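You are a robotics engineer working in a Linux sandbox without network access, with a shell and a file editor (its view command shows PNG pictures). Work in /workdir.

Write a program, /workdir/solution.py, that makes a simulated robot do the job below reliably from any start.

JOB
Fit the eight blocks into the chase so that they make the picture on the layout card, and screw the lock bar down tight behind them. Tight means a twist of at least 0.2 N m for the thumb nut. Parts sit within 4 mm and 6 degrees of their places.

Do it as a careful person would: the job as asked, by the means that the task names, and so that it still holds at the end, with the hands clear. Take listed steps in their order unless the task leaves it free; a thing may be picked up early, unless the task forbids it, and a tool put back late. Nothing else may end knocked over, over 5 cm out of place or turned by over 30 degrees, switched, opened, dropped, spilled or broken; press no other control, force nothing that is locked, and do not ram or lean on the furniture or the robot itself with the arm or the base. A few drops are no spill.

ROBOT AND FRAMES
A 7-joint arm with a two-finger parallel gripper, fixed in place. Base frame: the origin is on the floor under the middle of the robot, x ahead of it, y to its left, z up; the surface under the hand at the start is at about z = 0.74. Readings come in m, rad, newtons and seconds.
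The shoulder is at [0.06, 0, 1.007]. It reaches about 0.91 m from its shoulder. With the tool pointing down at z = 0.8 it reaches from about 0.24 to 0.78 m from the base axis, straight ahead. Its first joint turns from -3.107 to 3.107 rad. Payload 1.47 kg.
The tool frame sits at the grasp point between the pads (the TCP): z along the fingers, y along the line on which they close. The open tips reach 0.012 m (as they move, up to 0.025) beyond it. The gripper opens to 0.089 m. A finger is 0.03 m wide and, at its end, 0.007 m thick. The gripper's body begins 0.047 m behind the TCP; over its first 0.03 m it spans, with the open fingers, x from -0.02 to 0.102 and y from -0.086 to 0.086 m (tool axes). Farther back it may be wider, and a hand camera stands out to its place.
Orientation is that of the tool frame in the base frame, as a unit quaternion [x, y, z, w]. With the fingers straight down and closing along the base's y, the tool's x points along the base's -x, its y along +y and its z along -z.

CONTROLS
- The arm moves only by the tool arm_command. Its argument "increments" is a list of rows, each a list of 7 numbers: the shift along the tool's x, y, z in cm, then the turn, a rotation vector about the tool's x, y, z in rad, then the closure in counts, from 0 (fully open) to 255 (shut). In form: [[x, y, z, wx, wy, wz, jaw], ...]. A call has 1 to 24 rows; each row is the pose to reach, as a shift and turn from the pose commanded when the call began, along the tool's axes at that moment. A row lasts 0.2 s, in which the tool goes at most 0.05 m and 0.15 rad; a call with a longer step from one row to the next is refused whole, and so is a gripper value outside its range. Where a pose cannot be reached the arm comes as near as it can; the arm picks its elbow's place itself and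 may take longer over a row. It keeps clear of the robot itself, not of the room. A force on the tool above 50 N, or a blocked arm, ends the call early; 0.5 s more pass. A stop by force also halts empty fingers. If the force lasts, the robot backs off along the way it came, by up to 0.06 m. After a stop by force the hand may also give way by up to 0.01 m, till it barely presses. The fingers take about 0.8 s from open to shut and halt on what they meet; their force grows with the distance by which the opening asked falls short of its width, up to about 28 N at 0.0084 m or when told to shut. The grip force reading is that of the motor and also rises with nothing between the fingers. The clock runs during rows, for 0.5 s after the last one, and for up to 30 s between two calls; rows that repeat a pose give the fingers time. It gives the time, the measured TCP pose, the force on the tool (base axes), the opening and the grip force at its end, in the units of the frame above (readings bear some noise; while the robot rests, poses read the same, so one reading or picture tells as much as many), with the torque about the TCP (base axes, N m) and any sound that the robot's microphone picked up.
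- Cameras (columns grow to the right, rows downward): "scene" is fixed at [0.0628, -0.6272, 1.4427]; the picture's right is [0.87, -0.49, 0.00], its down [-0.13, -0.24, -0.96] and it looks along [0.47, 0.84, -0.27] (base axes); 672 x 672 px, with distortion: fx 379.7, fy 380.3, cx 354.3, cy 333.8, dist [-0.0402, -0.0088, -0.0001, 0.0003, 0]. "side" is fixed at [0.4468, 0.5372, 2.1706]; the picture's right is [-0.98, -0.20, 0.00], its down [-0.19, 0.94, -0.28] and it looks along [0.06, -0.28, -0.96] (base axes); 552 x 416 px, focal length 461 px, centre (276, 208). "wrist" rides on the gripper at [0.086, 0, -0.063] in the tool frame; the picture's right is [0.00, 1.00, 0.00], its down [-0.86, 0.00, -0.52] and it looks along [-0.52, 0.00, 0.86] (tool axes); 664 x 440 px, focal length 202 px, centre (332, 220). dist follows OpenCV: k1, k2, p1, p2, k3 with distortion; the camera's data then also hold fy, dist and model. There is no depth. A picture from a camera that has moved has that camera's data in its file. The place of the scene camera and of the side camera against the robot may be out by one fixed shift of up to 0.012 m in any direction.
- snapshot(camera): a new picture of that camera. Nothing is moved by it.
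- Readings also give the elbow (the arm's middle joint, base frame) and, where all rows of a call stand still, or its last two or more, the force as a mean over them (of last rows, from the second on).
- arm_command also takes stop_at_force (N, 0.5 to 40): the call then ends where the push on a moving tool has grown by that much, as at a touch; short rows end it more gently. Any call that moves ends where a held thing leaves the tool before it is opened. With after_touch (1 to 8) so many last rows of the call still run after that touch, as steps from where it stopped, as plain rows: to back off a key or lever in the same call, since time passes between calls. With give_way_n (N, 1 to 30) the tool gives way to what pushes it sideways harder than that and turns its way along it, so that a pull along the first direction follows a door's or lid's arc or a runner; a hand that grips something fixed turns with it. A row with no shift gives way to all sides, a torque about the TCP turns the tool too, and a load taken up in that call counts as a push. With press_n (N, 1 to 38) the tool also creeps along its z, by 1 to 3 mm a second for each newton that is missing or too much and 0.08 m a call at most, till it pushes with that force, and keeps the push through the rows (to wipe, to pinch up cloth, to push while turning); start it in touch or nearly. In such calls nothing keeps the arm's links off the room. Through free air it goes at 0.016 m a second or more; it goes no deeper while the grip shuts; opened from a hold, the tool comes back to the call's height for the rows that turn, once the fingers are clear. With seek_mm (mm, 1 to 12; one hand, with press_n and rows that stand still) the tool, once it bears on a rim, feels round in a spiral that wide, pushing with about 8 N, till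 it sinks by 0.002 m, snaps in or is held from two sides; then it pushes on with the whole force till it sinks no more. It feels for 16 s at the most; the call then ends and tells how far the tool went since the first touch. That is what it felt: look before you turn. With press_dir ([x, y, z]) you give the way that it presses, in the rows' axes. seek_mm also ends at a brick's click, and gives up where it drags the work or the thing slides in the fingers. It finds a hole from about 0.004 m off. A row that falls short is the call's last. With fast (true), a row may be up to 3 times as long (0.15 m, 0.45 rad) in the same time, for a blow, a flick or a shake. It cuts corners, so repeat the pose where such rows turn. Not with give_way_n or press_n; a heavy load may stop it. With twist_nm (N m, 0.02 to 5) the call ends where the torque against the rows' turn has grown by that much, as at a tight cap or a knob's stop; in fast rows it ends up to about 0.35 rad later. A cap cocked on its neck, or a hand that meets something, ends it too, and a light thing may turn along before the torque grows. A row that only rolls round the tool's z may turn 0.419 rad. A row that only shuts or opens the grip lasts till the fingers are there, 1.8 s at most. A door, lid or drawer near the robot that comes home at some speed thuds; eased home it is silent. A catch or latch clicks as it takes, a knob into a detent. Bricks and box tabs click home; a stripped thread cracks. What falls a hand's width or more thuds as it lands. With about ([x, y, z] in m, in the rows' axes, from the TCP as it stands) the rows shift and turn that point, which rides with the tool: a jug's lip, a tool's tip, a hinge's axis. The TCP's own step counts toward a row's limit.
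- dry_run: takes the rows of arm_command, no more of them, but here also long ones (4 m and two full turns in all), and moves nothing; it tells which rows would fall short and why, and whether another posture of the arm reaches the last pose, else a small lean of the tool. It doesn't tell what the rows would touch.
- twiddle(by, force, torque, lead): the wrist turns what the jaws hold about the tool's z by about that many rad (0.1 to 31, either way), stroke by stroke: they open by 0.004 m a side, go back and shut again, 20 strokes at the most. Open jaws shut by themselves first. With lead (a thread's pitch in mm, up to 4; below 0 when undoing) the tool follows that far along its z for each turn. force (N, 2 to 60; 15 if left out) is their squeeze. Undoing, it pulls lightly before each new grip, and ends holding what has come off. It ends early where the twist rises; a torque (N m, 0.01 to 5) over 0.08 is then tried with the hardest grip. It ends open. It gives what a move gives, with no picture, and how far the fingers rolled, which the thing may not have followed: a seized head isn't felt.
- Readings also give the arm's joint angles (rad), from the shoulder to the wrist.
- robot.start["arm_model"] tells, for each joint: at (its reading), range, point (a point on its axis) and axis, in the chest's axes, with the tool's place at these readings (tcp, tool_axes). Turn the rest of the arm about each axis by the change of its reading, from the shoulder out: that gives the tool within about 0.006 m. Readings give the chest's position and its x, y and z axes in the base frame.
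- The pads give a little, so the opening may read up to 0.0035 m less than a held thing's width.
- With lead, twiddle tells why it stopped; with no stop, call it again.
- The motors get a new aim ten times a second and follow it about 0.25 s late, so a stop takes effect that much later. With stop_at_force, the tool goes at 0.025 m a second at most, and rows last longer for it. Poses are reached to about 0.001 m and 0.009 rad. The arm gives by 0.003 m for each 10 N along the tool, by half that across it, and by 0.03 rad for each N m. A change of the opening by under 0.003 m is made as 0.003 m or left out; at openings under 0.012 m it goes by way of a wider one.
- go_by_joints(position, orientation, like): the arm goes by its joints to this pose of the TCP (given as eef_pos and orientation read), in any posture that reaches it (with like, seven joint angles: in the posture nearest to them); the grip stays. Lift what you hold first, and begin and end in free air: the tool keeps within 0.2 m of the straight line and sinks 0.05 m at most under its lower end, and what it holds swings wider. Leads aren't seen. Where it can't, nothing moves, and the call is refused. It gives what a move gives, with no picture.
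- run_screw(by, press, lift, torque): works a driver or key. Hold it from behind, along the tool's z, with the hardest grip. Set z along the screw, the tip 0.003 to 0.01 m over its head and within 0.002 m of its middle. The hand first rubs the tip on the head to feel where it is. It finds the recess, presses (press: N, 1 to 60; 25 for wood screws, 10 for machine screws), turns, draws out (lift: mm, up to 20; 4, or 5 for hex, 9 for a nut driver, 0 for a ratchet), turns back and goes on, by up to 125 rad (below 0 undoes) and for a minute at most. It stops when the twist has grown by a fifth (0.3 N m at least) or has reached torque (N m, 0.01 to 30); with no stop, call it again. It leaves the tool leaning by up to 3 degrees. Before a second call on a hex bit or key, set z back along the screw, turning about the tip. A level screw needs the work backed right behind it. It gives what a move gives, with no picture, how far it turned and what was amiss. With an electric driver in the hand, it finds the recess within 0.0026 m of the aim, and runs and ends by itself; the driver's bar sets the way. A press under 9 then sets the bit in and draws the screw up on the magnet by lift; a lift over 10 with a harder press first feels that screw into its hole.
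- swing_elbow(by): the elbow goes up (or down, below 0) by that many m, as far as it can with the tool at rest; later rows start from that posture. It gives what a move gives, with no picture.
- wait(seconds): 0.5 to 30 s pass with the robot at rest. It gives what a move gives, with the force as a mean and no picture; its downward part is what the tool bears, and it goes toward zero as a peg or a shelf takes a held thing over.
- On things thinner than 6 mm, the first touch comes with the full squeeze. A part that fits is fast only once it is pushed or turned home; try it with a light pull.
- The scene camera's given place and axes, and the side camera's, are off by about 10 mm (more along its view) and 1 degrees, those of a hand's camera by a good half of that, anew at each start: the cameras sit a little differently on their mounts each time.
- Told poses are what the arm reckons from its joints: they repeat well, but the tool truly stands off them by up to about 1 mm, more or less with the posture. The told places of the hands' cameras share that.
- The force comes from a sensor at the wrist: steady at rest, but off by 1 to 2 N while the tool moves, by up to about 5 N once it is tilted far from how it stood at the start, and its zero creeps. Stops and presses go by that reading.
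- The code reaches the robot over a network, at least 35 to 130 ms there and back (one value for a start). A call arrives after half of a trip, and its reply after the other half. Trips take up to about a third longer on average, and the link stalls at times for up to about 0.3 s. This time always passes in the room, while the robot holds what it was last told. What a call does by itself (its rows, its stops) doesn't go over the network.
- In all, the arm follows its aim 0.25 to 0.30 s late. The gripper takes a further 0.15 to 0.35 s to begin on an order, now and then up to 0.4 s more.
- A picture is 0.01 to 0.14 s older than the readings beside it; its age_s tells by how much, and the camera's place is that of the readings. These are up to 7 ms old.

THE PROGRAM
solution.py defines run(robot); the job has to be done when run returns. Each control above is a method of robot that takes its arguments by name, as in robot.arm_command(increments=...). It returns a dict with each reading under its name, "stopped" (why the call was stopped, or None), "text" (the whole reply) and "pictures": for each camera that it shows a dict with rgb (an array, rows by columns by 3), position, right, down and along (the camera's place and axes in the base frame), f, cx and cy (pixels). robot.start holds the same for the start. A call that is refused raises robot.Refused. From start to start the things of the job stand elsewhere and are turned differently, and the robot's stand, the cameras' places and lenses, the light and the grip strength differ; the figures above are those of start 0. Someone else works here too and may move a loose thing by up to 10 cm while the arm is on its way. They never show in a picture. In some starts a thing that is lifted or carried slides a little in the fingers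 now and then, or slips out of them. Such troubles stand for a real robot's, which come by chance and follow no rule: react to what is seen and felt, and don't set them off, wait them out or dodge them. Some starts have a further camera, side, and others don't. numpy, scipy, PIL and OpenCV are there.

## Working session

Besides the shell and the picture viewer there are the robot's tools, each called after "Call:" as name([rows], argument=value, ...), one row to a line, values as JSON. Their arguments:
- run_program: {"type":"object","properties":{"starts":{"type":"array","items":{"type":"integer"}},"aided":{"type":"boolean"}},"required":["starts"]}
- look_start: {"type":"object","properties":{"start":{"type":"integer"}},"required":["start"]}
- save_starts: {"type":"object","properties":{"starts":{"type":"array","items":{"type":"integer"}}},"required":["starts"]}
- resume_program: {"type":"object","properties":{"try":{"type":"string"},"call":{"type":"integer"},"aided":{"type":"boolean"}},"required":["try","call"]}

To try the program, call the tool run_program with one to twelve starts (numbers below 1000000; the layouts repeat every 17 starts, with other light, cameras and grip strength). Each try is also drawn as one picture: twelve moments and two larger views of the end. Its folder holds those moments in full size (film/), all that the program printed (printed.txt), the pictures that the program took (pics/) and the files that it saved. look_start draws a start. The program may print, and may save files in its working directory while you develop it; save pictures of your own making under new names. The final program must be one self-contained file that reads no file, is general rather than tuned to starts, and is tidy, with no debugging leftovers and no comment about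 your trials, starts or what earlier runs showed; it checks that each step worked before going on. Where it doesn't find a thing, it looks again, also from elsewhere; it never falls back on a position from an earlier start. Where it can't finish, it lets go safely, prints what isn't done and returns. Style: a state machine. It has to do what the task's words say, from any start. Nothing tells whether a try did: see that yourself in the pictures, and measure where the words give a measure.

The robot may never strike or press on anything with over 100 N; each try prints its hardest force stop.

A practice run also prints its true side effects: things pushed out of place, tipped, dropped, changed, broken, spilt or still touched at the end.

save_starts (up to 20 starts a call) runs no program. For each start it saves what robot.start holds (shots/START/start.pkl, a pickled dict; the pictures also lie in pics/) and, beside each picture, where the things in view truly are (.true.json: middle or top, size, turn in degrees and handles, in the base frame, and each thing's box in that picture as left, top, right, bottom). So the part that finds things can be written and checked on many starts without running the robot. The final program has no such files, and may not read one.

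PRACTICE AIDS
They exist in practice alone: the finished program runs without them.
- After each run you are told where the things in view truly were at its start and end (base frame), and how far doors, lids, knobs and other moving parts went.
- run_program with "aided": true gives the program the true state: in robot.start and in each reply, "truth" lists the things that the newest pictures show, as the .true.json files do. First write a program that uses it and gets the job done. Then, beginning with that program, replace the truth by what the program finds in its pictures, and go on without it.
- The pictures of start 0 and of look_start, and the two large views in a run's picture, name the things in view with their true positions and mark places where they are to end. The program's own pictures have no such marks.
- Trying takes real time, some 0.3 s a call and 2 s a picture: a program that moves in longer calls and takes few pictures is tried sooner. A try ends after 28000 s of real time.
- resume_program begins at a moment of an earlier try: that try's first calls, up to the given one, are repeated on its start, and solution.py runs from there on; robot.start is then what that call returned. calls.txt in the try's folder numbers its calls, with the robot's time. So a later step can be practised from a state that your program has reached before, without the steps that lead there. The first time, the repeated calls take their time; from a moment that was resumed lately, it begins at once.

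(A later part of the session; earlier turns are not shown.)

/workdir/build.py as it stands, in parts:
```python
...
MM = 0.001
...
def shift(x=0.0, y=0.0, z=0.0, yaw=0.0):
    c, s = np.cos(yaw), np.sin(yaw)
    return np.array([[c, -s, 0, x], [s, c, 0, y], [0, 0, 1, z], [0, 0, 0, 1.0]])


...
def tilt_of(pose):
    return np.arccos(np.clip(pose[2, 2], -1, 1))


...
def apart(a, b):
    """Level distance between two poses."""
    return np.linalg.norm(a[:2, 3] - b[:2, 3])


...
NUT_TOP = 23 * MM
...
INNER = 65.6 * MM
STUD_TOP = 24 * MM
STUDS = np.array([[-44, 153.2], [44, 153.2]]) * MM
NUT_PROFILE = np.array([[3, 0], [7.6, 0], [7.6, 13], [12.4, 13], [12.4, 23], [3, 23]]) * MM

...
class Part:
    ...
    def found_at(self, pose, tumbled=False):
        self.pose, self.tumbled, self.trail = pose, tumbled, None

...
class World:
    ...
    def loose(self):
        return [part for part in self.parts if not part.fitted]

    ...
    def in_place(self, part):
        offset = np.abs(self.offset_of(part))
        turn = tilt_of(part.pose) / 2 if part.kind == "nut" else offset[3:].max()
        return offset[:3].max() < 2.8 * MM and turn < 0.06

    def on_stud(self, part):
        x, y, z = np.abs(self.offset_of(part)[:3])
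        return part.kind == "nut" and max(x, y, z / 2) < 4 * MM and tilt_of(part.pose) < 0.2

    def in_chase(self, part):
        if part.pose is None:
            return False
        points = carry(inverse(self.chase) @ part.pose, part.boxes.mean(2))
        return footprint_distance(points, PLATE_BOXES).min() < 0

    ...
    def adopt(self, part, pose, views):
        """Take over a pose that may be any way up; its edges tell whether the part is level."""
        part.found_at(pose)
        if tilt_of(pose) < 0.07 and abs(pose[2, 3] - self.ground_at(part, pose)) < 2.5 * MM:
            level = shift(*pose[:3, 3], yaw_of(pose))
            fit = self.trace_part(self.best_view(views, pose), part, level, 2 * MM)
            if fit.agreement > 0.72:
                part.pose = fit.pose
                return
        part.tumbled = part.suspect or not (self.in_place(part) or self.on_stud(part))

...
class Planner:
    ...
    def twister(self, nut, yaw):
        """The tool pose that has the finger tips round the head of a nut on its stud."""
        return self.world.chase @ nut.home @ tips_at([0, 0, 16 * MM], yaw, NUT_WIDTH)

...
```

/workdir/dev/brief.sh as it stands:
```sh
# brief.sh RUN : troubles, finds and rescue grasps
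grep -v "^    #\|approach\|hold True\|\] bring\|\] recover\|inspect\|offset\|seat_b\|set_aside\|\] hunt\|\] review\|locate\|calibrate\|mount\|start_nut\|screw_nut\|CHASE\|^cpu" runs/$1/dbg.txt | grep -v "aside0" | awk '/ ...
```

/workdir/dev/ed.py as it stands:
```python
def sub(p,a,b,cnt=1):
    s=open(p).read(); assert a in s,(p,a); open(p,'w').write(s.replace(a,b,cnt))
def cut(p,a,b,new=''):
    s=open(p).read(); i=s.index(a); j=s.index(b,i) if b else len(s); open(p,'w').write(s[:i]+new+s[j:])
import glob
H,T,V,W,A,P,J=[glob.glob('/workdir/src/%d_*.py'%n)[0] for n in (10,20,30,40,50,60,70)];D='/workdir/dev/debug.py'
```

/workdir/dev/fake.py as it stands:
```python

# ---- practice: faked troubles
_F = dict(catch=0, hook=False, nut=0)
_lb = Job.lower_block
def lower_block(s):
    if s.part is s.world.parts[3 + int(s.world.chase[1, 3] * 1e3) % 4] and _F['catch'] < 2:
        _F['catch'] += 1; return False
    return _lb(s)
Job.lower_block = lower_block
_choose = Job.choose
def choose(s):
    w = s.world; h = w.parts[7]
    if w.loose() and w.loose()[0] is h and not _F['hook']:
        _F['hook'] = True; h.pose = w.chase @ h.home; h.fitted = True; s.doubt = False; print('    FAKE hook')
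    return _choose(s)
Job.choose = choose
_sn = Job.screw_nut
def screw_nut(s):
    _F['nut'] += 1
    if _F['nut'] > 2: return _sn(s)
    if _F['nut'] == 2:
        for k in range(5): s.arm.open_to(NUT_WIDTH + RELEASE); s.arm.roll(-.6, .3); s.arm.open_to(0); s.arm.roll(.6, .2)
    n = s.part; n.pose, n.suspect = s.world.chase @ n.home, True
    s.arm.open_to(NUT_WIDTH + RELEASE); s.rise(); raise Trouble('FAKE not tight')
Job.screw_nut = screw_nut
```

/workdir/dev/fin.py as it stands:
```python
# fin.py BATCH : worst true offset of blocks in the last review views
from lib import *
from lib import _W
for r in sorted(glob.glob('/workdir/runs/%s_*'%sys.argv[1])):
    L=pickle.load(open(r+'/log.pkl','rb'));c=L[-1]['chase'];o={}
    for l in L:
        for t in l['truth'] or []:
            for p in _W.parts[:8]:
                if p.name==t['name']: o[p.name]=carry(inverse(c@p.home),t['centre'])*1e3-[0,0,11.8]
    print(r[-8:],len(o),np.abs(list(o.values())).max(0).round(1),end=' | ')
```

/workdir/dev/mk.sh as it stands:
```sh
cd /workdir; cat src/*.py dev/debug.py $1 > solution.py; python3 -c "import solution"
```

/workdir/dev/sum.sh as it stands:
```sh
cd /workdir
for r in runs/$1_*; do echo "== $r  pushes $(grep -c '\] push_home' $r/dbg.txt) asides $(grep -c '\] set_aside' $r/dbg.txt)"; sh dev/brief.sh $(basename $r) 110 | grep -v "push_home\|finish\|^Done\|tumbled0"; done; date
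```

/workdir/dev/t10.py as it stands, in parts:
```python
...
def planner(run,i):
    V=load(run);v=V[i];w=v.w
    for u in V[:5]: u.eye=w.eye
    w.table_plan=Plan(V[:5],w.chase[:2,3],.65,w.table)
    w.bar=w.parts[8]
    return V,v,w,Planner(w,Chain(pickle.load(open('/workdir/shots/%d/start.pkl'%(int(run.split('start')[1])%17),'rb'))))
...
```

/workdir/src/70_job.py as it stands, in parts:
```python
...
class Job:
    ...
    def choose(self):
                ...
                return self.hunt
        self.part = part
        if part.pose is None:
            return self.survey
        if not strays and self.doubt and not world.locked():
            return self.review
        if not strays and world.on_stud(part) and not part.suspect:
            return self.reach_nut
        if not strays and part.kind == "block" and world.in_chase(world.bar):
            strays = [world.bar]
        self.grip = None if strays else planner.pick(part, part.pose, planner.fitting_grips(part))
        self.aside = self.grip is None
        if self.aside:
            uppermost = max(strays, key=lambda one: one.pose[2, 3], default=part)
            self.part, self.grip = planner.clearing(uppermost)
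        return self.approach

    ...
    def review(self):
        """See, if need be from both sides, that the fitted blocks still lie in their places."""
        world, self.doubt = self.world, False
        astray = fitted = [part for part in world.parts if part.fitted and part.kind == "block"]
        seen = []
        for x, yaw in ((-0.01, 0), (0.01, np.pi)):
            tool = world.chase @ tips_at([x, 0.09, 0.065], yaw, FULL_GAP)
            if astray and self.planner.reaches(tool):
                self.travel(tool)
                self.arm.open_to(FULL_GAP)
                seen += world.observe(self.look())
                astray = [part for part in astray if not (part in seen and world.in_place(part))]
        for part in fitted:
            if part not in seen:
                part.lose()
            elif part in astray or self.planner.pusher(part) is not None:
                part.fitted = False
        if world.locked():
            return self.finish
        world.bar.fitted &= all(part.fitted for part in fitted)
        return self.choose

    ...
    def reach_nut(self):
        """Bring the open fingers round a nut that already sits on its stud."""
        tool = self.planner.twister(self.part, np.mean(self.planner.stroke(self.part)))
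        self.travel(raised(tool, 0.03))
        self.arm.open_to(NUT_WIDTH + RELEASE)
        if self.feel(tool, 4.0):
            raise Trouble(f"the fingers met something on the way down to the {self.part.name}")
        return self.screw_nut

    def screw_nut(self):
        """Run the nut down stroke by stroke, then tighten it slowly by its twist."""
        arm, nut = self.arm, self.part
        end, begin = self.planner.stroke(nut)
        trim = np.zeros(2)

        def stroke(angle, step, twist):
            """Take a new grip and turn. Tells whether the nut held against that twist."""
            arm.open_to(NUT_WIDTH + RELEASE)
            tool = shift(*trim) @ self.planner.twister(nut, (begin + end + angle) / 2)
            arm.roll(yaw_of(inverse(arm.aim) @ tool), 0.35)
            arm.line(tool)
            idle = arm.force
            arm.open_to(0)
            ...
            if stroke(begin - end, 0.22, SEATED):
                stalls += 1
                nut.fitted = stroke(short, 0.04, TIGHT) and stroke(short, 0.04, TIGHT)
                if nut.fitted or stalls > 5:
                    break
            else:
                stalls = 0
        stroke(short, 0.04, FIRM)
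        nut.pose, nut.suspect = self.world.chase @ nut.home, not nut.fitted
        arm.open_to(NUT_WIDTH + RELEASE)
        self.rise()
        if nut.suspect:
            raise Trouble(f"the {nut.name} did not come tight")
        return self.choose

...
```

```bash
sh /workdir/dev/sum.sh 025 | uniq -c | cut -c5-130 | head -90; cd /workdir/dev; python3 fin.py 025
```

```text
  1 == runs/025_start10  pushes 2 asides 59
  2 Trouble: the long caught on the way down
  1 Not done: the small square is not in its place; the corner is not in its place; the long is not in its place; 
  1 == runs/025_start15  pushes 2 asides 4
  2 Trouble: the large square caught on the way down
  1  FAKE hook
  1  tumble hook share -0.18 tilt 0 [365 359 782] true @[-0 67 22 ]
  1 [751s #635 v79] survey hook 
  1 Trouble: FAKE not tight
  1  tumble left share 0.40 tilt 19 [387 454 779] true [385 453 779.] 0 @[-43 158 19]
  1 [1029s #838 v107] grasp left w25 tumbled1 [ 1 5 38 ] y[-1 0 0 ] lean 15 tilt 4
  1 Trouble: the left is stuck
  1  tumble left share 0.37 tilt 31 [387 455 780] true [385 453 779.] 0 @[-45 161 20]
  1 [1089s #885 v113] grasp left w25 tumbled1 [-14 -12 28] y[-0 0 0 ] lean 30 tilt 2
  1 Trouble: the left is stuck
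  1  tumble left share 0.37 tilt 34 [386 455 780] true [385 453 779.] 0 @[-47 161 21]
  1 [1158s #943 v119] grasp left w25 tumbled1 [ 2 11 28] y[ 1 -0 -0 ] lean 30 tilt 10
  1  hold False change [0 0 0 0 0 0.]
  1 Trouble: FAKE not tight
  1  tumble left share 0.41 tilt 4 [385 453 778] true [385 453 779.] 0 @[-43 153 17]
  1 Trouble: the left is stuck
  1  tumble left share 0.44 tilt 38 [387 456 779] true [385 453 779.] 0 @[-46 162 21]
  1 [1361s #1086 v136] grasp left w25 tumbled1 [ -2 -14 33] y[-1 0 0 ] lean 30 tilt 15
  1 Trouble: the left is stuck
  1  tumble left share 0.37 tilt 34 [387 455 779] true [385 453 779.] 0 @[-45 161 20]
  1 [1422s #1131 v143] grasp left w25 tumbled1 [ -2 -11 34] y[-1 0 0 ] lean 15 tilt 20
  1 Trouble: the left is stuck
  1  tumble left share 0.39 tilt 2 [386 453 777] true [385 453 779.] 0 @[-43 152 16]
  1 [1458s #1154 v147] reach_nut left 
  1 == runs/025_start7  pushes 2 asides 3
  2 Trouble: the large square caught on the way down
  1 Trouble: the branch caught on the way down
  1  FAKE hook
  1  tumble hook share -0.19 tilt 0 [ 441 -172 782] true @[-4 61 21]
  1  tumble right share -0.16 tilt 56 [ 465 -160 781] true [ 575 -173 751.] 0 @[-19 73 24]
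  1 [672s #587 v80] survey hook 
  1 Trouble: FAKE not tight
  1  tumble left share 0.39 tilt 161 [ 537 -145 788] true [ 537 -144 779.] 0 @[-39 152 49]
  1  tumble right share 0.38 tilt 160 [ 537 -145 789] true [ 537 -144 779.] 0 @[-39 152 50]
  1 [947s #793 v107] grasp left w25 tumbled1 [ 2 11 2] y[-1 0 0 ] lean -135 tilt 28
  1 Trouble: the left is stuck
  1  tumble left share 0.39 tilt 17 [ 536 -144 780] true [ 537 -144 779.] 0 @[-41 149 19]
  1  tumble right share 0.39 tilt 6 [ 536 -143 781] true [ 537 -144 779.] 0 @[-43 153 19]
  1  tumble left share -0.12 tilt 134 [ 528 -153 801] true [ 537 -144 779.] 0 @[-26 140 59]
  1 [1012s #850 v115] survey left 
  1 [1034s #861 v117] grasp right w25 tumbled1 [-0 0 31.] y[-1 0 0 ] lean 0 tilt 6
  1 Trouble: the right is stuck
  1  tumble right share 0.40 tilt 32 [ 539 -144 782 ] true [ 537 -144 779.] 0 @[-42 161 22]
  1 [1087s #902 v122] grasp right w25 tumbled1 [-3 5 31] y[ 0 0 -0 ] lean 30 tilt 2
  1 Trouble: the right is stuck
  1  tumble right share 0.37 tilt 33 [ 539 -145 780] true [ 537 -144 779.] 0 @[-41 161 21]
  1 [1135s #938 v127] grasp right w25 tumbled1 [ 2 -1 37] y[-0 -0 0 ] lean 30 tilt 5
  1 Trouble: the right is stuck
  1  tumble right share 0.38 tilt 16 [ 535 -144 780] true [ 537 -144 779.] 0 @[-42 148 19]
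  1 [1187s #982 v132] grasp right w25 tumbled1 [ 0 4 30] y[-1 0 0 ] lean -15 tilt 14
  1 Trouble: the right is stuck
  1  tumble right share 0.37 tilt 19 [ 538 -144 780] true [ 537 -144 779.] 0 @[-45 158 20]
  1 [1234s #1016 v137] grasp right w25 tumbled1 [-1 -5 35] y[-1 0 0 ] lean 15 tilt 13
  1 Trouble: the right is stuck
  1  tumble right share 0.41 tilt 18 [ 537 -145 781] true [ 537 -144 779.] 0 @[-39 155 20]
  1 [1278s #1049 v142] grasp right w25 tumbled1 [ 0 4 30] y[ 1 -0 -0 ] lean 15 tilt 4
  1 Trouble: the right is stuck
  1  tumble right share 0.42 tilt 17 [ 539 -144 780] true [ 537 -144 779.] 0 @[-44 158 19]
  1 [1331s #1088 v147] grasp right w25 tumbled1 [ 5 0 35] y[ 0 -1 -0.] lean 15 tilt 4
  1 Trouble: the right is stuck
  1  tumble right share 0.38 tilt 18 [ 538 -144 780] true [ 537 -144 779.] 0 @[-42 157 19]
  1 [1378s #1122 v152] grasp right w25 tumbled1 [ 3 -1 34] y[ 0 0 -0 ] lean 15 tilt 3
  1 Trouble: the right is stuck
  1  tumble right share 0.37 tilt 32 [ 539 -145 781] true [ 537 -144 779.] 0 @[-42 161 21]
  1 [1426s #1156 v157] grasp right w25 tumbled1 [-2 -1 37] y[-0 0 0 ] lean 30 tilt 4
  1 Trouble: the right is stuck
  1  tumble right share 0.39 tilt 4 [ 537 -143 780] true [ 537 -144 779.] 0 @[-43 153 18]
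  1 [1480s #1200 v162] grasp right w25 tumbled1 [-0 0 34.] y[ 1 -0 0 ] lean -0 tilt 4
  1 Trouble: the right is stuck
  1  tumble right share 0.36 tilt 19 [ 538 -144 781] true [ 537 -144 779.] 0 @[-42 157 20]
  1 [1524s #1229 v167] grasp right w25 tumbled1 [-0 0 34] y[-0 -0 0 ] lean 15 tilt 4
  1 Trouble: the right is stuck
  1 Not done: the left is not tight; the right thumb nut is not tight
  1 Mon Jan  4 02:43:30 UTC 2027
_start10 8 [316.4 154.5  34.3] | _start15 8 [1.3 2.  0.8] | 5_start7 8 [1.  1.3 0.2] | 
```

```bash
cd /workdir/dev && cat > e46.py <<'EOF'
from ed import *
sub(J,"""        if not strays and part.kind == "block" and world.in_chase(world.bar):
            strays = [world.bar]
""","""        strays = strays or [other for other in loose[1:]
                            if world.in_chase(other) and not world.on_stud(other)][-1:]
""")
sub(J,"""        world.bar.fitted &= all(part.fitted for part in fitted)
""","""        for earlier, later in zip(world.parts, world.parts[1:]):
            later.fitted &= earlier.fitted
""")
sub(W,"offset[:3].max() < 2.8 * MM","offset[:3].max() < 3.3 * MM")
sub(W,'''        part.found_at(pose)
        if tilt_of(pose) < 0.07''','''        for nut in self.loose():
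            stud = self.chase @ nut.home @ shift(z=THREAD_START)
            if part.kind == nut.kind == "nut" and apart(pose @ shift(z=NUT_TOP / 2), stud) < 5 * MM:
                part.pose, part.trail, part.tumbled = nut.pose, nut.trail, nut.tumbled
                nut.found_at(stud, tumbled=True)
                return
        part.found_at(pose)
        if tilt_of(pose) < 0.07''')
sub(W,'''        """Take over a pose that may be any way up; its edges tell whether the part is level."""
''','''        """Take over a pose that may be any way up; its edges tell whether the part is level.

        A nut that is found over a stud sits on its thread, and is that stud's nut from then on.
        """
''')
sub(W,"part.suspect or not (self.in_place(part) or self.on_stud(part))","part.suspect or not self.in_place(part)")
sub(T,"STUD_TOP = 24 * MM\n","STUD_TOP = 24 * MM\nTHREAD_START = 6 * MM\n")
sub(J,"""        tool = self.planner.twister(self.part, np.mean(self.planner.stroke(self.part)))
""","""        tool = self.planner.twister(self.part, np.mean(self.planner.stroke(self.part)))
        self.part.suspect = True
""")
sub(J,"""        trim = np.zeros(2)
""","""        trim, nut.suspect = np.zeros(2), True
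""")
sub(J,"""        nut.pose, nut.suspect = self.world.chase @ nut.home, not nut.fitted
""","""        nut.found_at(self.world.chase @ nut.home)
""")
sub(J,"""        if nut.suspect:
""","""        if not nut.fitted:
""")
sub(W,"""        turn = tilt_of(part.pose) / 2 if part.kind == "nut" else offset[3:].max()
        return offset[:3].max() < 3.3 * MM and turn < 0.06
""","""        return offset[:3].max() < 3.3 * MM and offset[3:].max() < 0.06
""")
EOF
python3 e46.py; cd ..; grep -n "in_place" src/*.py; sh dev/mk.sh dev/fake.py; awk 'length>100{print FILENAME":"FNR": "$0}' src/*.py; sed -n '/def choose/,/def approach/p' src/70_job.py
```

```text
src/40_world.py:47:    def in_place(self, part):
src/40_world.py:213:        part.tumbled = part.suspect or not self.in_place(part)
src/70_job.py:199:                       and not world.in_place(other))]
src/70_job.py:203:            if world.in_place(part) and part.kind != "nut" and not part.suspect:
src/70_job.py:390:                astray = [part for part in astray if not (part in seen and world.in_place(part))]
    def choose(self):
        """Find what is lost and clear what is in the way; then go on with the next part."""
        world, planner, loose = self.world, self.planner, self.world.loose()
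        if not loose:
            return self.review
        self.part = part = loose[0]
        strays = [other for other in loose if other.pose is not None and not world.on_stud(other)
                  and (other.tumbled or other is not part and world.in_chase(other)
                       and not world.in_place(other))]
        if part.pose is not None and not strays:
            if planner.pusher(part) is not None:
                return self.push_home
            if world.in_place(part) and part.kind != "nut" and not part.suspect:
                part.fitted = True
                return self.choose
        part.tries += 1
        if part.tries > MOST_TRIES:
            return self.finish
        for self.part in loose:
            if self.part.pose is None and self.part.trail is not None:
                return self.hunt
        self.part = part
        if part.pose is None:
            return self.survey
        if not strays and self.doubt and not world.locked():
            return self.review
        if not strays and world.on_stud(part) and not part.suspect:
            return self.reach_nut
        strays = strays or [other for other in loose[1:]
                            if world.in_chase(other) and not world.on_stud(other)][-1:]
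        self.grip = None if strays else planner.pick(part, part.pose, planner.fitting_grips(part))
        self.aside = self.grip is None
        if self.aside:
            uppermost = max(strays, key=lambda one: one.pose[2, 3], default=part)
            self.part, self.grip = planner.clearing(uppermost)
        return self.approach

    def approach(self):
```

Call:
run_program(starts=[10,7], aided=true)

```text
start 10: the program ran to its end; ended at 1604 s after 1237 calls; force stops 0; side effects: none; picture: runs/026_start10/film.png
truly, at the start (base frame, m): hook block middle [0.389, -0.254, 0.752], turned 126.0 degrees; large square block middle [0.25, 0.27, 0.752], turned 17.0 degrees; zigzag block middle [0.547, -0.13, 0.752], turned 34.0 degrees; branch block middle [0.302, 0.187, 0.752], turned -105.0 degrees; long block middle [0.498, 0.301, 0.752], turned -157.0 degrees; corner block middle [0.48, 0.207, 0.752], turned 77.0 degrees; short block middle [0.311, -0.119, 0.752], turned 173.0 degrees; small square block middle [0.483, -0.201, 0.752], turned 62.0 degrees; lock bar middle [0.552, -0.337, 0.757], turned 15.0 degrees; thumb nut middle [0.622, 0.329, 0.751], turned 87.0 degrees; thumb nut middle [0.436, 0.435, 0.751], turned 94.0 degrees; layout card middle [0.743, 0.075, 0.873], turned -88.0 degrees
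truly, at the end (base frame, m): hook block middle [0.458, 0.061, 0.762], turned -76.0 degrees; large square block middle [0.475, -0.002, 0.762], turned -76.0 degrees; zigzag block middle [0.433, 0.055, 0.762], turned -76.0 degrees; branch block middle [0.42, -0.002, 0.762], turned -76.0 degrees; long block middle [0.395, 0.047, 0.762], turned -76.0 degrees; corner block middle [0.399, -0.02, 0.762], turned -76.0 degrees; short block middle [0.367, 0.054, 0.762], turned -76.0 degrees; small square block middle [0.377, 0.015, 0.762], turned -76.0 degrees; lock bar middle [0.509, 0.046, 0.767], turned -76.0 degrees; thumb nut middle [0.502, 0.091, 0.773], turned -49.0 degrees; thumb nut middle [0.523, 0.005, 0.773], turned -42.0 degrees; layout card middle [0.743, 0.075, 0.873], turned -88.0 degrees
Done: the forme is locked up.
cpu 69 views 131

start 7: the program ran to its end; ended at 1572 s after 1277 calls; force stops 0; side effects: none; picture: runs/026_start7/film.png
truly, at the start (base frame, m): hook block middle [0.294, -0.481, 0.752], turned 46.0 degrees; large square block middle [0.414, 0.144, 0.752], turned -27.0 degrees; zigzag block middle [0.532, -0.379, 0.752], turned -37.0 degrees; branch block middle [0.349, 0.043, 0.752], turned -71.0 degrees; long block middle [0.514, 0.052, 0.752], turned 152.0 degrees; corner block middle [0.488, -0.043, 0.752], turned -71.0 degrees; short block middle [0.376, -0.36, 0.752], turned 152.0 degrees; small square block middle [0.408, -0.435, 0.752], turned -51.0 degrees; lock bar middle [0.348, -0.608, 0.757], turned 9.0 degrees; thumb nut middle [0.575, -0.173, 0.751], turned 42.0 degrees; thumb nut middle [0.589, 0.335, 0.751], turned 60.0 degrees
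truly, at the end (base frame, m): hook block middle [0.485, -0.156, 0.762], turned -97.0 degrees; large square block middle [0.478, -0.221, 0.762], turned -97.0 degrees; zigzag block middle [0.46, -0.154, 0.762], turned -97.0 degrees; branch block middle [0.428, -0.202, 0.762], turned -97.0 degrees; long block middle [0.421, -0.148, 0.762], turned -97.0 degrees; corner block middle [0.401, -0.212, 0.762], turned -97.0 degrees; short block middle [0.398, -0.132, 0.762], turned -97.0 degrees; small square block middle [0.393, -0.17, 0.762], turned -97.0 degrees; lock bar middle [0.528, -0.188, 0.767], turned -97.0 degrees; thumb nut middle [0.537, -0.144, 0.773], turned -58.0 degrees; thumb nut middle [0.527, -0.232, 0.773], turned -70.0 degrees; layout card middle [0.778, -0.285, 0.873], turned -114.0 degrees
Done: the forme is locked up.
cpu 72 views 136
```

```bash
sh /workdir/dev/sum.sh 026 | uniq -c | cut -c5-130 | head -50; cd /workdir/dev; python3 fin.py 026
```

```text
  1 == runs/026_start10  pushes 5 asides 3
  2 Trouble: the long caught on the way down
  1  FAKE hook
  1  tumble hook share -0.17 tilt 1 [423 29 784] true @[-2 61 22]
  1 [725s #596 v82] survey hook 
  1 Trouble: FAKE not tight
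  1  tumble left share 0.42 tilt 163 [503 90 791] true [502 91 779.] 0 @[-39 153 51]
  1 Trouble: the left is stuck
  1  tumble left share 0.41 tilt 31 [505 91 783] true [502 91 779.] 0 @[-43 161 22]
  1 [1040s #840 v116] reach_nut left 
  1 Trouble: FAKE not tight
  1  tumble left share 0.41 tilt 165 [503 89 791] true [502 91 779.] 0 @[-40 153 51]
  1 Trouble: the left is stuck
  1  tumble left share 0.38 tilt 31 [505 91 783] true [502 91 779.] 0 @[-44 161 22 ]
  1 [1147s #922 v125] reach_nut left 
  1 == runs/026_start7  pushes 1 asides 3
  2 Trouble: the large square caught on the way down
  1  FAKE hook
  1  tumble hook share -0.17 tilt 0 [ 447 -175 783 ] true @[-2 67 21]
  1  tumble right share -0.15 tilt 71 [ 462 -160 783] true [ 575 -173 751.] 0 @[-20 70 29]
  1 [650s #589 v77] survey hook 
  1 Trouble: FAKE not tight
  1  tumble left share 0.39 tilt 161 [ 537 -145 789] true [ 537 -144 779.] 0 @[-39 152 50]
  1  tumble right share 0.39 tilt 161 [ 537 -144 789 ] true [ 537 -144 779.] 0 @[-40 152 49]
  1  tumble right share -0.17 tilt 91 [ 472 -164 784] true [ 537 -144 779.] 0 @[-13 101 34]
  1 Trouble: the left is stuck
  1  tumble left share 0.39 tilt 160 [ 537 -145 789] true [ 537 -144 779.] 0 @[-39 152 50 ]
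  1  tumble right share 0.39 tilt 161 [ 537 -145 788] true [ 537 -144 779.] 0 @[-39 152 49]
  1  tumble right share -0.18 tilt 71 [ 465 -160 783] true [ 537 -144 779.] 0 @[-21 73 29]
  1 [975s #847 v117] reach_nut left 
  1 Trouble: FAKE not tight
  1  tumble left share 0.39 tilt 161 [ 537 -144 788] true [ 537 -144 779.] 0 @[-40 152 49]
  1  tumble right share 0.44 tilt 1 [ 537 -144 780 ] true [ 537 -144 779.] 0 @[-44 153 18]
  1  tumble right share -0.19 tilt 73 [ 474 -164 783] true [ 537 -144 779.] 0 @[-14 103 29]
  1 Trouble: the left is stuck
  1  tumble left share 0.44 tilt 2 [ 537 -144 779] true [ 537 -144 779.] 0 @[-43 153 18]
  1  tumble right share 0.39 tilt 162 [ 537 -145 788] true [ 537 -144 779.] 0 @[-39 152 49]
  1 [1104s #952 v130] reach_nut left 
  1 [1310s #1088 v130] survey right 
  1 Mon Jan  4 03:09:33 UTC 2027
_start10 8 [0.9 1.3 1.2] | 6_start7 8 [1.  1.5 0.1] | 
```

```bash
cd /workdir; sh dev/mk.sh; cp -r src dev/src_v19
```

```text
(no output)
```

Call:
run_program(starts=[112,113,114,115,116,117,118,119,120,121,122,123], aided=true)

```text
start 112: the program ran to its end; ended at 1269 s after 875 calls; force stops 0; side effects: none; picture: runs/027_start112/film.png
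truly, at the start (base frame, m): hook block middle [0.389, -0.254, 0.752], turned 126.0 degrees; large square block middle [0.25, 0.27, 0.752], turned 17.0 degrees; zigzag block middle [0.547, -0.13, 0.752], turned 34.0 degrees; branch block middle [0.302, 0.187, 0.752], turned -105.0 degrees; long block middle [0.498, 0.301, 0.752], turned -157.0 degrees; corner block middle [0.48, 0.207, 0.752], turned 77.0 degrees; short block middle [0.311, -0.119, 0.752], turned 173.0 degrees; small square block middle [0.483, -0.201, 0.752], turned 62.0 degrees; lock bar middle [0.552, -0.337, 0.757], turned 15.0 degrees; thumb nut middle [0.622, 0.329, 0.751], turned 87.0 degrees; thumb nut middle [0.436, 0.435, 0.751], turned 94.0 degrees
truly, at the end (base frame, m): hook block middle [0.458, 0.061, 0.762], turned -76.0 degrees; large square block middle [0.474, -0.002, 0.762], turned -76.0 degrees; zigzag block middle [0.433, 0.055, 0.762], turned -76.0 degrees; branch block middle [0.42, -0.002, 0.762], turned -76.0 degrees; long block middle [0.395, 0.047, 0.762], turned -76.0 degrees; corner block middle [0.399, -0.02, 0.762], turned -76.0 degrees; short block middle [0.367, 0.054, 0.762], turned -76.0 degrees; small square block middle [0.376, 0.016, 0.762], turned -76.0 degrees; lock bar middle [0.509, 0.046, 0.767], turned -77.0 degrees; thumb nut middle [0.502, 0.091, 0.773], turned 15.0 degrees; thumb nut middle [0.523, 0.005, 0.773], turned 53.0 degrees; layout card middle [0.743, 0.075, 0.873], turned -88.0 degrees
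Done: the forme is locked up.
cpu 52 views 103

start 113: the program ran to its end; ended at 1017 s after 718 calls; force stops 0; side effects: none; picture: runs/027_start113/film.png
truly, at the start (base frame, m): hook block middle [0.427, -0.164, 0.752], turned 168.0 degrees; large square block middle [0.391, 0.429, 0.752], turned -3.0 degrees; zigzag block middle [0.654, 0.003, 0.752], turned -24.0 degrees; branch block middle [0.335, 0.269, 0.752], turned -67.0 degrees; long block middle [0.491, 0.441, 0.752], turned 57.0 degrees; corner block middle [0.533, 0.353, 0.752], turned 114.0 degrees; short block middle [0.519, -0.023, 0.752], turned 25.0 degrees; small square block middle [0.599, -0.164, 0.752], turned 24.0 degrees; lock bar middle [0.604, -0.338, 0.757], turned -152.0 degrees; thumb nut middle [0.367, 0.083, 0.751], turned 28.0 degrees; thumb nut middle [0.304, 0.378, 0.751], turned -103.0 degrees; layout card middle [0.718, 0.293, 0.873], turned -81.0 degrees
truly, at the end (base frame, m): hook block middle [0.509, 0.166, 0.762], turned -79.0 degrees; large square block middle [0.521, 0.102, 0.762], turned -80.0 degrees; zigzag block middle [0.483, 0.161, 0.762], turned -79.0 degrees; branch block middle [0.468, 0.105, 0.762], turned -79.0 degrees; long block middle [0.445, 0.155, 0.762], turned -79.0 degrees; corner block middle [0.445, 0.088, 0.762], turned -79.0 degrees; short block middle [0.418, 0.163, 0.762], turned -79.0 degrees; small square block middle [0.425, 0.125, 0.762], turned -79.0 degrees; lock bar middle [0.559, 0.15, 0.767], turned -79.0 degrees; thumb nut middle [0.571, 0.107, 0.773], turned -78.0 degrees; thumb nut middle [0.555, 0.193, 0.773], turned 121.0 degrees; layout card middle [0.718, 0.293, 0.873], turned -81.0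 degrees
Done: the forme is locked up.
cpu 32 views 79

start 114: the program ran to its end; ended at 1096 s after 797 calls; force stops 0; side effects: none; picture: runs/027_start114/film.png
truly, at the start (base frame, m): hook block middle [0.579, -0.031, 0.752], turned -49.0 degrees; large square block middle [0.199, 0.398, 0.752], turned 58.0 degrees; zigzag block middle [0.647, 0.195, 0.752], turned 57.0 degrees; branch block middle [0.247, 0.289, 0.752], turned -55.0 degrees; long block middle [0.324, 0.47, 0.752], turned -146.0 degrees; corner block middle [0.329, 0.376, 0.752], turned 134.0 degrees; short block middle [0.533, 0.092, 0.752], turned -133.0 degrees; small square block middle [0.693, 0.113, 0.752], turned -149.0 degrees; lock bar middle [0.674, -0.188, 0.757], turned -154.0 degrees; thumb nut middle [0.385, 0.154, 0.751], turned 35.0 degrees; thumb nut middle [0.481, 0.358, 0.751], turned -16.0 degrees; layout card middle [0.719, 0.465, 0.873], turned -58.0 degrees
truly, at the end (base frame, m): hook block middle [0.485, 0.244, 0.762], turned -51.0 degrees; large square block middle [0.527, 0.194, 0.762], turned -51.0 degrees; zigzag block middle [0.465, 0.228, 0.762], turned -51.0 degrees; branch block middle [0.479, 0.171, 0.762], turned -50.0 degrees; long block middle [0.435, 0.204, 0.762], turned -51.0 degrees; corner block middle [0.467, 0.145, 0.762], turned -50.0 degrees; short block middle [0.407, 0.198, 0.762], turned -51.0 degrees; small square block middle [0.432, 0.168, 0.762], turned -51.0 degrees; lock bar middle [0.537, 0.253, 0.767], turned -51.0 degrees; thumb nut middle [0.568, 0.222, 0.773], turned -67.0 degrees; thumb nut middle [0.512, 0.29, 0.773], turned -171.0 degrees; layout card middle [0.719, 0.465, 0.873],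 turned -58.0 degrees
Done: the forme is locked up.
cpu 48 views 92

start 115: the program ran to its end; ended at 1286 s after 1044 calls; force stops 0; side effects: none; picture: runs/027_start115/film.png
truly, at the start (base frame, m): hook block middle [0.542, 0.182, 0.752], turned -125.0 degrees; large square block middle [0.082, 0.551, 0.752], turned 27.0 degrees; zigzag block middle [0.523, 0.428, 0.752], turned 31.0 degrees; branch block middle [0.227, 0.453, 0.752], turned 170.0 degrees; long block middle [0.197, 0.696, 0.752], turned -61.0 degrees; corner block middle [0.338, 0.7, 0.752], turned 128.0 degrees; short block middle [0.428, 0.295, 0.752], turned -167.0 degrees; small square block middle [0.611, 0.311, 0.752], turned 27.0 degrees; lock bar middle [0.681, 0.163, 0.757], turned 17.0 degrees; thumb nut middle [0.023, 0.733, 0.751], turned -169.0 degrees; thumb nut middle [0.275, 0.751, 0.751], turned -122.0 degrees
truly, at the end (base frame, m): hook block middle [0.376, 0.524, 0.762], turned -42.0 degrees; large square block middle [0.424, 0.481, 0.762], turned -42.0 degrees; zigzag block middle [0.359, 0.505, 0.762], turned -42.0 degrees; branch block middle [0.38, 0.451, 0.762], turned -42.0 degrees; long block middle [0.332, 0.477, 0.762], turned -42.0 degrees; corner block middle [0.373, 0.424, 0.762], turned -42.0 degrees; short block middle [0.305, 0.467, 0.762], turned -42.0 degrees; small square block middle [0.334, 0.441, 0.762], turned -42.0 degrees; lock bar middle [0.425, 0.541, 0.767], turned -42.0 degrees; thumb nut middle [0.396, 0.574, 0.773], turned 65.0 degrees; thumb nut middle [0.461, 0.515, 0.773], turned 115.0 degrees; layout card middle [0.636, 0.69, 0.873], turned -39.0 degrees
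Done: the forme is locked up.
cpu 41 views 92

start 116: the program ran to its end; ended at 1237 s after 953 calls; force stops 0; side effects: none; picture: runs/027_start116/film.png
truly, at the start (base frame, m): hook block middle [0.573, 0.023, 0.752], turned 128.0 degrees; large square block middle [0.245, 0.479, 0.752], turned 165.0 degrees; zigzag block middle [0.639, 0.172, 0.752], turned 99.0 degrees; branch block middle [0.3, 0.391, 0.752], turned -75.0 degrees; long block middle [0.456, 0.555, 0.752], turned -113.0 degrees; corner block middle [0.398, 0.424, 0.752], turned 161.0 degrees; short block middle [0.408, 0.147, 0.752], turned -109.0 degrees; small square block middle [0.716, 0.234, 0.752], turned -1.0 degrees; lock bar middle [0.708, 0.02, 0.757], turned 37.0 degrees; thumb nut middle [0.525, 0.489, 0.751], turned 110.0 degrees; thumb nut middle [0.28, 0.676, 0.751], turned 136.0 degrees
truly, at the end (base frame, m): hook block middle [0.512, 0.331, 0.762], turned -56.0 degrees; large square block middle [0.55, 0.279, 0.762], turned -56.0 degrees; zigzag block middle [0.491, 0.317, 0.762], turned -56.0 degrees; branch block middle [0.5, 0.26, 0.762], turned -55.0 degrees; long block middle [0.459, 0.296, 0.762], turned -56.0 degrees; corner block middle [0.486, 0.235, 0.762], turned -55.0 degrees; short block middle [0.43, 0.292, 0.762], turned -56.0 degrees; small square block middle [0.452, 0.261, 0.762], turned -56.0 degrees; lock bar middle [0.565, 0.336, 0.767], turned -56.0 degrees; thumb nut middle [0.593, 0.302, 0.773], turned 4.0 degrees; thumb nut middle [0.544, 0.375, 0.773], turned 14.0 degrees; layout card middle [0.714, 0.574, 0.873], turned -43.0 degrees
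Done: the forme is locked up.
cpu 40 views 88

start 117: the program ran to its end; ended at 1153 s after 873 calls; force stops 0; side effects: none; picture: runs/027_start117/film.png
truly, at the start (base frame, m): hook block middle [0.526, 0.085, 0.752], turned 110.0 degrees; large square block middle [0.068, 0.478, 0.752], turned 36.0 degrees; zigzag block middle [0.538, 0.307, 0.752], turned -142.0 degrees; branch block middle [0.147, 0.378, 0.752], turned -65.0 degrees; long block middle [0.222, 0.609, 0.752], turned -138.0 degrees; corner block middle [0.26, 0.5, 0.752], turned -81.0 degrees; short block middle [0.419, 0.193, 0.752], turned -120.0 degrees; small square block middle [0.542, 0.206, 0.752], turned 49.0 degrees; lock bar middle [0.733, 0.213, 0.757], turned 55.0 degrees; thumb nut middle [-0.027, 0.57, 0.751], turned 144.0 degrees; thumb nut middle [0.241, 0.302, 0.751], turned -46.0 degrees
truly, at the end (base frame, m): hook block middle [0.367, 0.402, 0.762], turned -40.0 degrees; large square block middle [0.418, 0.361, 0.762], turned -40.0 degrees; zigzag block middle [0.351, 0.383, 0.762], turned -40.0 degrees; branch block middle [0.375, 0.329, 0.762], turned -39.0 degrees; long block middle [0.326, 0.353, 0.762], turned -40.0 degrees; corner block middle [0.369, 0.302, 0.762], turned -39.0 degrees; short block middle [0.3, 0.342, 0.762], turned -40.0 degrees; small square block middle [0.329, 0.317, 0.762], turned -40.0 degrees; lock bar middle [0.416, 0.42, 0.767], turned -39.0 degrees; thumb nut middle [0.453, 0.396, 0.773], turned -7.0 degrees; thumb nut middle [0.386, 0.453, 0.773], turned -147.0 degrees; layout card middle [0.542, 0.561, 0.873], turned -28.0 degrees
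Done: the forme is locked up.
cpu 29 views 75

start 118: the program ran to its end; ended at 1019 s after 754 calls; force stops 0; side effects: none; picture: runs/027_start118/film.png
truly, at the start (base frame, m): hook block middle [0.526, 0.082, 0.752], turned 120.0 degrees; large square block middle [0.12, 0.481, 0.752], turned 56.0 degrees; zigzag block middle [0.525, 0.245, 0.752], turned 86.0 degrees; branch block middle [0.187, 0.369, 0.752], turned -2.0 degrees; long block middle [0.138, 0.591, 0.752], turned -101.0 degrees; corner block middle [0.278, 0.449, 0.752], turned -58.0 degrees; short block middle [0.439, 0.196, 0.752], turned -115.0 degrees; small square block middle [0.466, 0.139, 0.752], turned 68.0 degrees; lock bar middle [0.778, 0.115, 0.757], turned 159.0 degrees; thumb nut middle [0.005, 0.715, 0.751], turned -119.0 degrees; thumb nut middle [0.23, 0.645, 0.751], turned -119.0 degrees
truly, at the end (base frame, m): hook block middle [0.374, 0.387, 0.762], turned -38.0 degrees; large square block middle [0.426, 0.348, 0.762], turned -38.0 degrees; zigzag block middle [0.358, 0.367, 0.762], turned -38.0 degrees; branch block middle [0.383, 0.315, 0.762], turned -38.0 degrees; long block middle [0.333, 0.337, 0.762], turned -38.0 degrees; corner block middle [0.377, 0.287, 0.762], turned -38.0 degrees; short block middle [0.307, 0.325, 0.762], turned -38.0 degrees; small square block middle [0.338, 0.301, 0.762], turned -38.0 degrees; lock bar middle [0.422, 0.407, 0.767], turned -39.0 degrees; thumb nut middle [0.39, 0.438, 0.773], turned 108.0 degrees; thumb nut middle [0.46, 0.383, 0.773], turned 121.0 degrees; layout card middle [0.508, 0.509, 0.873], turned -38.0 degrees
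Done: the forme is locked up.
cpu 28 views 75

start 119: the program ran to its end; ended at 1011 s after 718 calls; force stops 0; side effects: none; picture: runs/027_start119/film.png
truly, at the start (base frame, m): hook block middle [0.611, 0.019, 0.752], turned 33.0 degrees; large square block middle [0.249, 0.435, 0.752], turned 43.0 degrees; zigzag block middle [0.636, 0.189, 0.752], turned 7.0 degrees; branch block middle [0.318, 0.321, 0.752], turned 92.0 degrees; long block middle [0.334, 0.568, 0.752], turned 135.0 degrees; corner block middle [0.396, 0.442, 0.752], turned 124.0 degrees; short block middle [0.593, 0.106, 0.752], turned -62.0 degrees; small square block middle [0.736, 0.133, 0.752], turned -120.0 degrees; lock bar middle [0.819, -0.151, 0.757], turned 135.0 degrees; thumb nut middle [0.45, 0.557, 0.751], turned 94.0 degrees; thumb nut middle [0.23, 0.544, 0.751], turned 162.0 degrees
truly, at the end (base frame, m): hook block middle [0.526, 0.324, 0.762], turned -48.0 degrees; large square block middle [0.57, 0.276, 0.762], turned -48.0 degrees; zigzag block middle [0.507, 0.307, 0.762], turned -48.0 degrees; branch block middle [0.523, 0.251, 0.762], turned -48.0 degrees; long block middle [0.478, 0.282, 0.762], turned -48.0 degrees; corner block middle [0.513, 0.225, 0.762], turned -48.0 degrees; short block middle [0.45, 0.275, 0.762], turned -48.0 degrees; small square block middle [0.476, 0.246, 0.762], turned -48.0 degrees; lock bar middle [0.577, 0.336, 0.767], turned -48.0 degrees; thumb nut middle [0.61, 0.306, 0.773], turned -12.0 degrees; thumb nut middle [0.551, 0.372, 0.773], turned 41.0 degrees; layout card middle [0.733, 0.392, 0.873], turned -54.0 degrees
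Done: the forme is locked up.
cpu 29 views 73

start 120: the program ran to its end; ended at 1241 s after 913 calls; force stops 0; side effects: none; picture: runs/027_start120/film.png
truly, at the start (base frame, m): hook block middle [0.398, -0.296, 0.752], turned 63.0 degrees; large square block middle [0.311, 0.391, 0.752], turned 50.0 degrees; zigzag block middle [0.509, -0.122, 0.752], turned -30.0 degrees; branch block middle [0.29, 0.179, 0.752], turned -107.0 degrees; long block middle [0.431, 0.35, 0.752], turned -164.0 degrees; corner block middle [0.425, 0.246, 0.752], turned 12.0 degrees; short block middle [0.407, -0.167, 0.752], turned 172.0 degrees; small square block middle [0.592, -0.234, 0.752], turned 138.0 degrees; lock bar middle [0.53, -0.41, 0.757], turned 139.0 degrees; thumb nut middle [0.354, 0.487, 0.751], turned 145.0 degrees; thumb nut middle [0.532, 0.48, 0.751], turned 77.0 degrees
truly, at the end (base frame, m): hook block middle [0.457, 0.085, 0.762], turned -86.0 degrees; large square block middle [0.462, 0.021, 0.762], turned -86.0 degrees; zigzag block middle [0.431, 0.083, 0.762], turned -86.0 degrees; branch block middle [0.41, 0.03, 0.762], turned -86.0 degrees; long block middle [0.393, 0.082, 0.762], turned -86.0 degrees; corner block middle [0.385, 0.015, 0.762], turned -86.0 degrees; short block middle [0.366, 0.093, 0.762], turned -86.0 degrees; small square block middle [0.369, 0.054, 0.762], turned -86.0 degrees; lock bar middle [0.505, 0.064, 0.767], turned -86.0 degrees; thumb nut middle [0.512, 0.02, 0.773], turned -3.0 degrees; thumb nut middle [0.506, 0.108, 0.773], turned -48.0 degrees; layout card middle [0.75, 0.082, 0.873], turned -106.0 degrees
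Done: the forme is locked up.
cpu 41 views 94

start 121: the program ran to its end; ended at 1011 s after 754 calls; force stops 0; side effects: none; picture: runs/027_start121/film.png
truly, at the start (base frame, m): hook block middle [0.574, 0.033, 0.752], turned -149.0 degrees; large square block middle [0.131, 0.481, 0.752], turned 44.0 degrees; zigzag block middle [0.599, 0.227, 0.752], turned 162.0 degrees; branch block middle [0.244, 0.365, 0.752], turned -46.0 degrees; long block middle [0.268, 0.563, 0.752], turned 8.0 degrees; corner block middle [0.335, 0.489, 0.752], turned 168.0 degrees; short block middle [0.496, 0.126, 0.752], turned -153.0 degrees; small square block middle [0.668, 0.15, 0.752], turned 52.0 degrees; lock bar middle [0.733, 0.069, 0.757], turned 124.0 degrees; thumb nut middle [0.348, 0.393, 0.751], turned 13.0 degrees; thumb nut middle [0.357, 0.6, 0.751], turned -168.0 degrees
truly, at the end (base frame, m): hook block middle [0.419, 0.335, 0.762], turned -44.0 degrees; large square block middle [0.466, 0.29, 0.762], turned -45.0 degrees; zigzag block middle [0.401, 0.317, 0.762], turned -44.0 degrees; branch block middle [0.421, 0.262, 0.762], turned -44.0 degrees; long block middle [0.374, 0.29, 0.762], turned -44.0 degrees; corner block middle [0.412, 0.235, 0.762], turned -44.0 degrees; short block middle [0.346, 0.281, 0.762], turned -44.0 degrees; small square block middle [0.374, 0.254, 0.762], turned -44.0 degrees; lock bar middle [0.47, 0.35, 0.767], turned -44.0 degrees; thumb nut middle [0.504, 0.322, 0.773], turned -134.0 degrees; thumb nut middle [0.441, 0.384, 0.773], turned 91.0 degrees; layout card middle [0.641, 0.455, 0.873], turned -39.0 degrees
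Done: the forme is locked up.
cpu 28 views 73

start 122: the program ran to its end; ended at 1080 s after 796 calls; force stops 0; side effects: none; picture: runs/027_start122/film.png
truly, at the start (base frame, m): hook block middle [0.458, 0.152, 0.752], turned 10.0 degrees; large square block middle [-0.031, 0.513, 0.752], turned 64.0 degrees; zigzag block middle [0.482, 0.41, 0.752], turned 24.0 degrees; branch block middle [0.162, 0.419, 0.752], turned -126.0 degrees; long block middle [0.084, 0.586, 0.752], turned -86.0 degrees; corner block middle [0.106, 0.479, 0.752], turned 111.0 degrees; short block middle [0.298, 0.209, 0.752], turned -135.0 degrees; small square block middle [0.357, 0.189, 0.752], turned 3.0 degrees; lock bar middle [0.674, 0.109, 0.757], turned 174.0 degrees; thumb nut middle [0.17, 0.664, 0.751], turned 139.0 degrees; thumb nut middle [-0.006, 0.627, 0.751], turned 1.0 degrees
truly, at the end (base frame, m): hook block middle [0.308, 0.419, 0.762], turned -44.0 degrees; large square block middle [0.355, 0.373, 0.762], turned -44.0 degrees; zigzag block middle [0.29, 0.4, 0.762], turned -44.0 degrees; branch block middle [0.31, 0.346, 0.762], turned -44.0 degrees; long block middle [0.263, 0.374, 0.762], turned -44.0 degrees; corner block middle [0.301, 0.318, 0.762], turned -44.0 degrees; short block middle [0.236, 0.364, 0.762], turned -44.0 degrees; small square block middle [0.264, 0.337, 0.762], turned -44.0 degrees; lock bar middle [0.359, 0.434, 0.767], turned -45.0 degrees; thumb nut middle [0.393, 0.406, 0.773], turned 6.0 degrees; thumb nut middle [0.33, 0.468, 0.773], turned -138.0 degrees; layout card middle [0.584, 0.549, 0.873], turned -42.0 degrees
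Done: the forme is locked up.
cpu 33 views 80

start 123: the program ran to its end; ended at 1054 s after 785 calls; force stops 0; side effects: none; picture: runs/027_start123/film.png
truly, at the start (base frame, m): hook block middle [0.597, 0.047, 0.752], turned 59.0 degrees; large square block middle [0.227, 0.489, 0.752], turned -143.0 degrees; zigzag block middle [0.704, 0.29, 0.752], turned 63.0 degrees; branch block middle [0.333, 0.322, 0.752], turned -66.0 degrees; long block middle [0.342, 0.533, 0.752], turned 40.0 degrees; corner block middle [0.414, 0.464, 0.752], turned -176.0 degrees; short block middle [0.483, 0.149, 0.752], turned 177.0 degrees; small square block middle [0.548, 0.183, 0.752], turned 11.0 degrees; lock bar middle [0.698, -0.015, 0.757], turned 56.0 degrees; thumb nut middle [0.179, 0.674, 0.751], turned -132.0 degrees; thumb nut middle [0.303, 0.626, 0.751], turned -23.0 degrees
truly, at the end (base frame, m): hook block middle [0.494, 0.389, 0.762], turned -50.0 degrees; large square block middle [0.537, 0.341, 0.762], turned -50.0 degrees; zigzag block middle [0.474, 0.373, 0.762], turned -50.0 degrees; branch block middle [0.489, 0.317, 0.762], turned -49.0 degrees; long block middle [0.444, 0.349, 0.762], turned -50.0 degrees; corner block middle [0.478, 0.29, 0.762], turned -50.0 degrees; short block middle [0.416, 0.342, 0.762], turned -50.0 degrees; small square block middle [0.441, 0.313, 0.762], turned -50.0 degrees; lock bar middle [0.546, 0.399, 0.767], turned -50.0 degrees; thumb nut middle [0.52, 0.436, 0.773], turned 109.0 degrees; thumb nut middle [0.577, 0.369, 0.773], turned -146.0 degrees; layout card middle [0.629, 0.626, 0.873], turned -35.0 degrees
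Done: the forme is locked up.
cpu 28 views 71
```

```bash
sh /workdir/dev/sum.sh 027 | uniq -c | cut -c5-130 | head -70; cd /workdir/dev; python3 fin.py 027
```

```text
  1 == runs/027_start112  pushes 2 asides 4
  1 Trouble: the branch slipped out of the fingers
  1  tumble branch share 0.80 tilt 1 [327 161 752] true [328 162 752.] 0 @[-154 0 -9]
  1 Trouble: the right slipped out of the fingers
  1  tumble right share 0.90 tilt 176 [566 14 754] true @[ 44 198 14]
  1 [888s #630 v85] grasp right w15 tumbled1 [ 3 -6 -19] y[0 0 0 ] lean -135 tilt 41
  1  tumble right share 0.86 tilt 177 [569 25 753] true [502 91 773.] 0 [570 25 751.] 180 @[ 35 202 14]
  1 [943s #658 v91] grasp right w15 tumbled1 [ 7 0 -19] y[0 1 0.] lean -135 tilt 45
  1  tumble right share 0.66 tilt 94 [581 47 754] true [502 91 773.] 0 [581 47 753.] 90 @[ 5 223 4]
  1 [992s #685 v97] grasp right w25 tumbled1 [-19 -6 25] y[-0 0 0 ] lean 45 tilt 50
  1 == runs/027_start113  pushes 3 asides 0
  1  tumble zigzag share 0.66 tilt 1 [583 -50 752 ] true [583 -50 752.] 0 @[200 136 -9]
  1 == runs/027_start114  pushes 3 asides 1
  1 Trouble: the long slipped out of the fingers
  1  tumble long share 0.73 tilt 1 [345 446 751 ] true [346 446 752.] 0 @[-270 123 -9]
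  1 Trouble: the branch slipped out of the fingers
  1  tumble branch share 0.75 tilt 1 [245 287 751] true [245 287 752.] 0 @[-211 -55 -9]
  1 == runs/027_start115  pushes 3 asides 3
  1 Trouble: the zigzag slipped out of the fingers
  1  tumble zigzag share 0.71 tilt 13 [498 440 757] true [499 440 757.] 12 @[119 123 -3]
  1 [441s #386 v46] grasp zigzag w52 tumbled1 [-0 0 26] y[ 0 -1 0.] lean -0 tilt 13
  1 == runs/027_start116  pushes 4 asides 1
  1 Trouble: the corner slipped out of the fingers
  1  tumble corner share 0.89 tilt 0 [415 398 751] true [416 398 752.] 0 @[-135 59 -9]
  1 Trouble: the zigzag caught on the way down
  1 == runs/027_start117  pushes 4 asides 0
  1 == runs/027_start118  pushes 2 asides 1
  1 Trouble: the branch caught on the way down
  1 == runs/027_start119  pushes 3 asides 1
  1 == runs/027_start120  pushes 2 asides 1
  1 Trouble: the small square slipped out of the fingers
  1  tumble small square share 0.59 tilt 21 [439 6 767] true [440 7 767.] 21 @[55 79 6]
  1 [217s #168 v27] grasp small square w26 tumbled1 [ 5 0 30] y[0 1 0.] lean -15 tilt 11
  1 Trouble: the lock bar slipped out of the fingers
  1  tumble lock bar share 1.10 tilt 3 [ 515 -262 758] true [ 516 -262 757.] 0 @[329 133 -9]
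  1 == runs/027_start121  pushes 1 asides 1
  1 [49s #40 v11] survey short 
  1 == runs/027_start122  pushes 5 asides 0
  1 Trouble: the hook slipped out of the fingers
  1  tumble hook share 0.79 tilt 1 [447 239 751] true [449 240 752.] 0 @[199 72 -9]
  1 == runs/027_start123  pushes 2 asides 0
  1 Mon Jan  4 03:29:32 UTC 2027
start112 8 [1.1 0.9 0.9] | start113 8 [1.1 1.7 0.2] | start114 8 [1.1 1.3 0.5] | start115 8 [1.  1.  0.1] | start116 8 [1.5 2.4 0.4] | start117 8 [1.4 1.7 0.4] | start118 8 [0.8 2.2 0.4] | start119 8 [1.6 1.7 0.1] | start120 8 [1.1 0.9 0.6] | start121 8 [1.  2.2 0.3] | start122 8 [1.  1.3 0.1] | start123 8 [1.3 2.  0.7] | 
```

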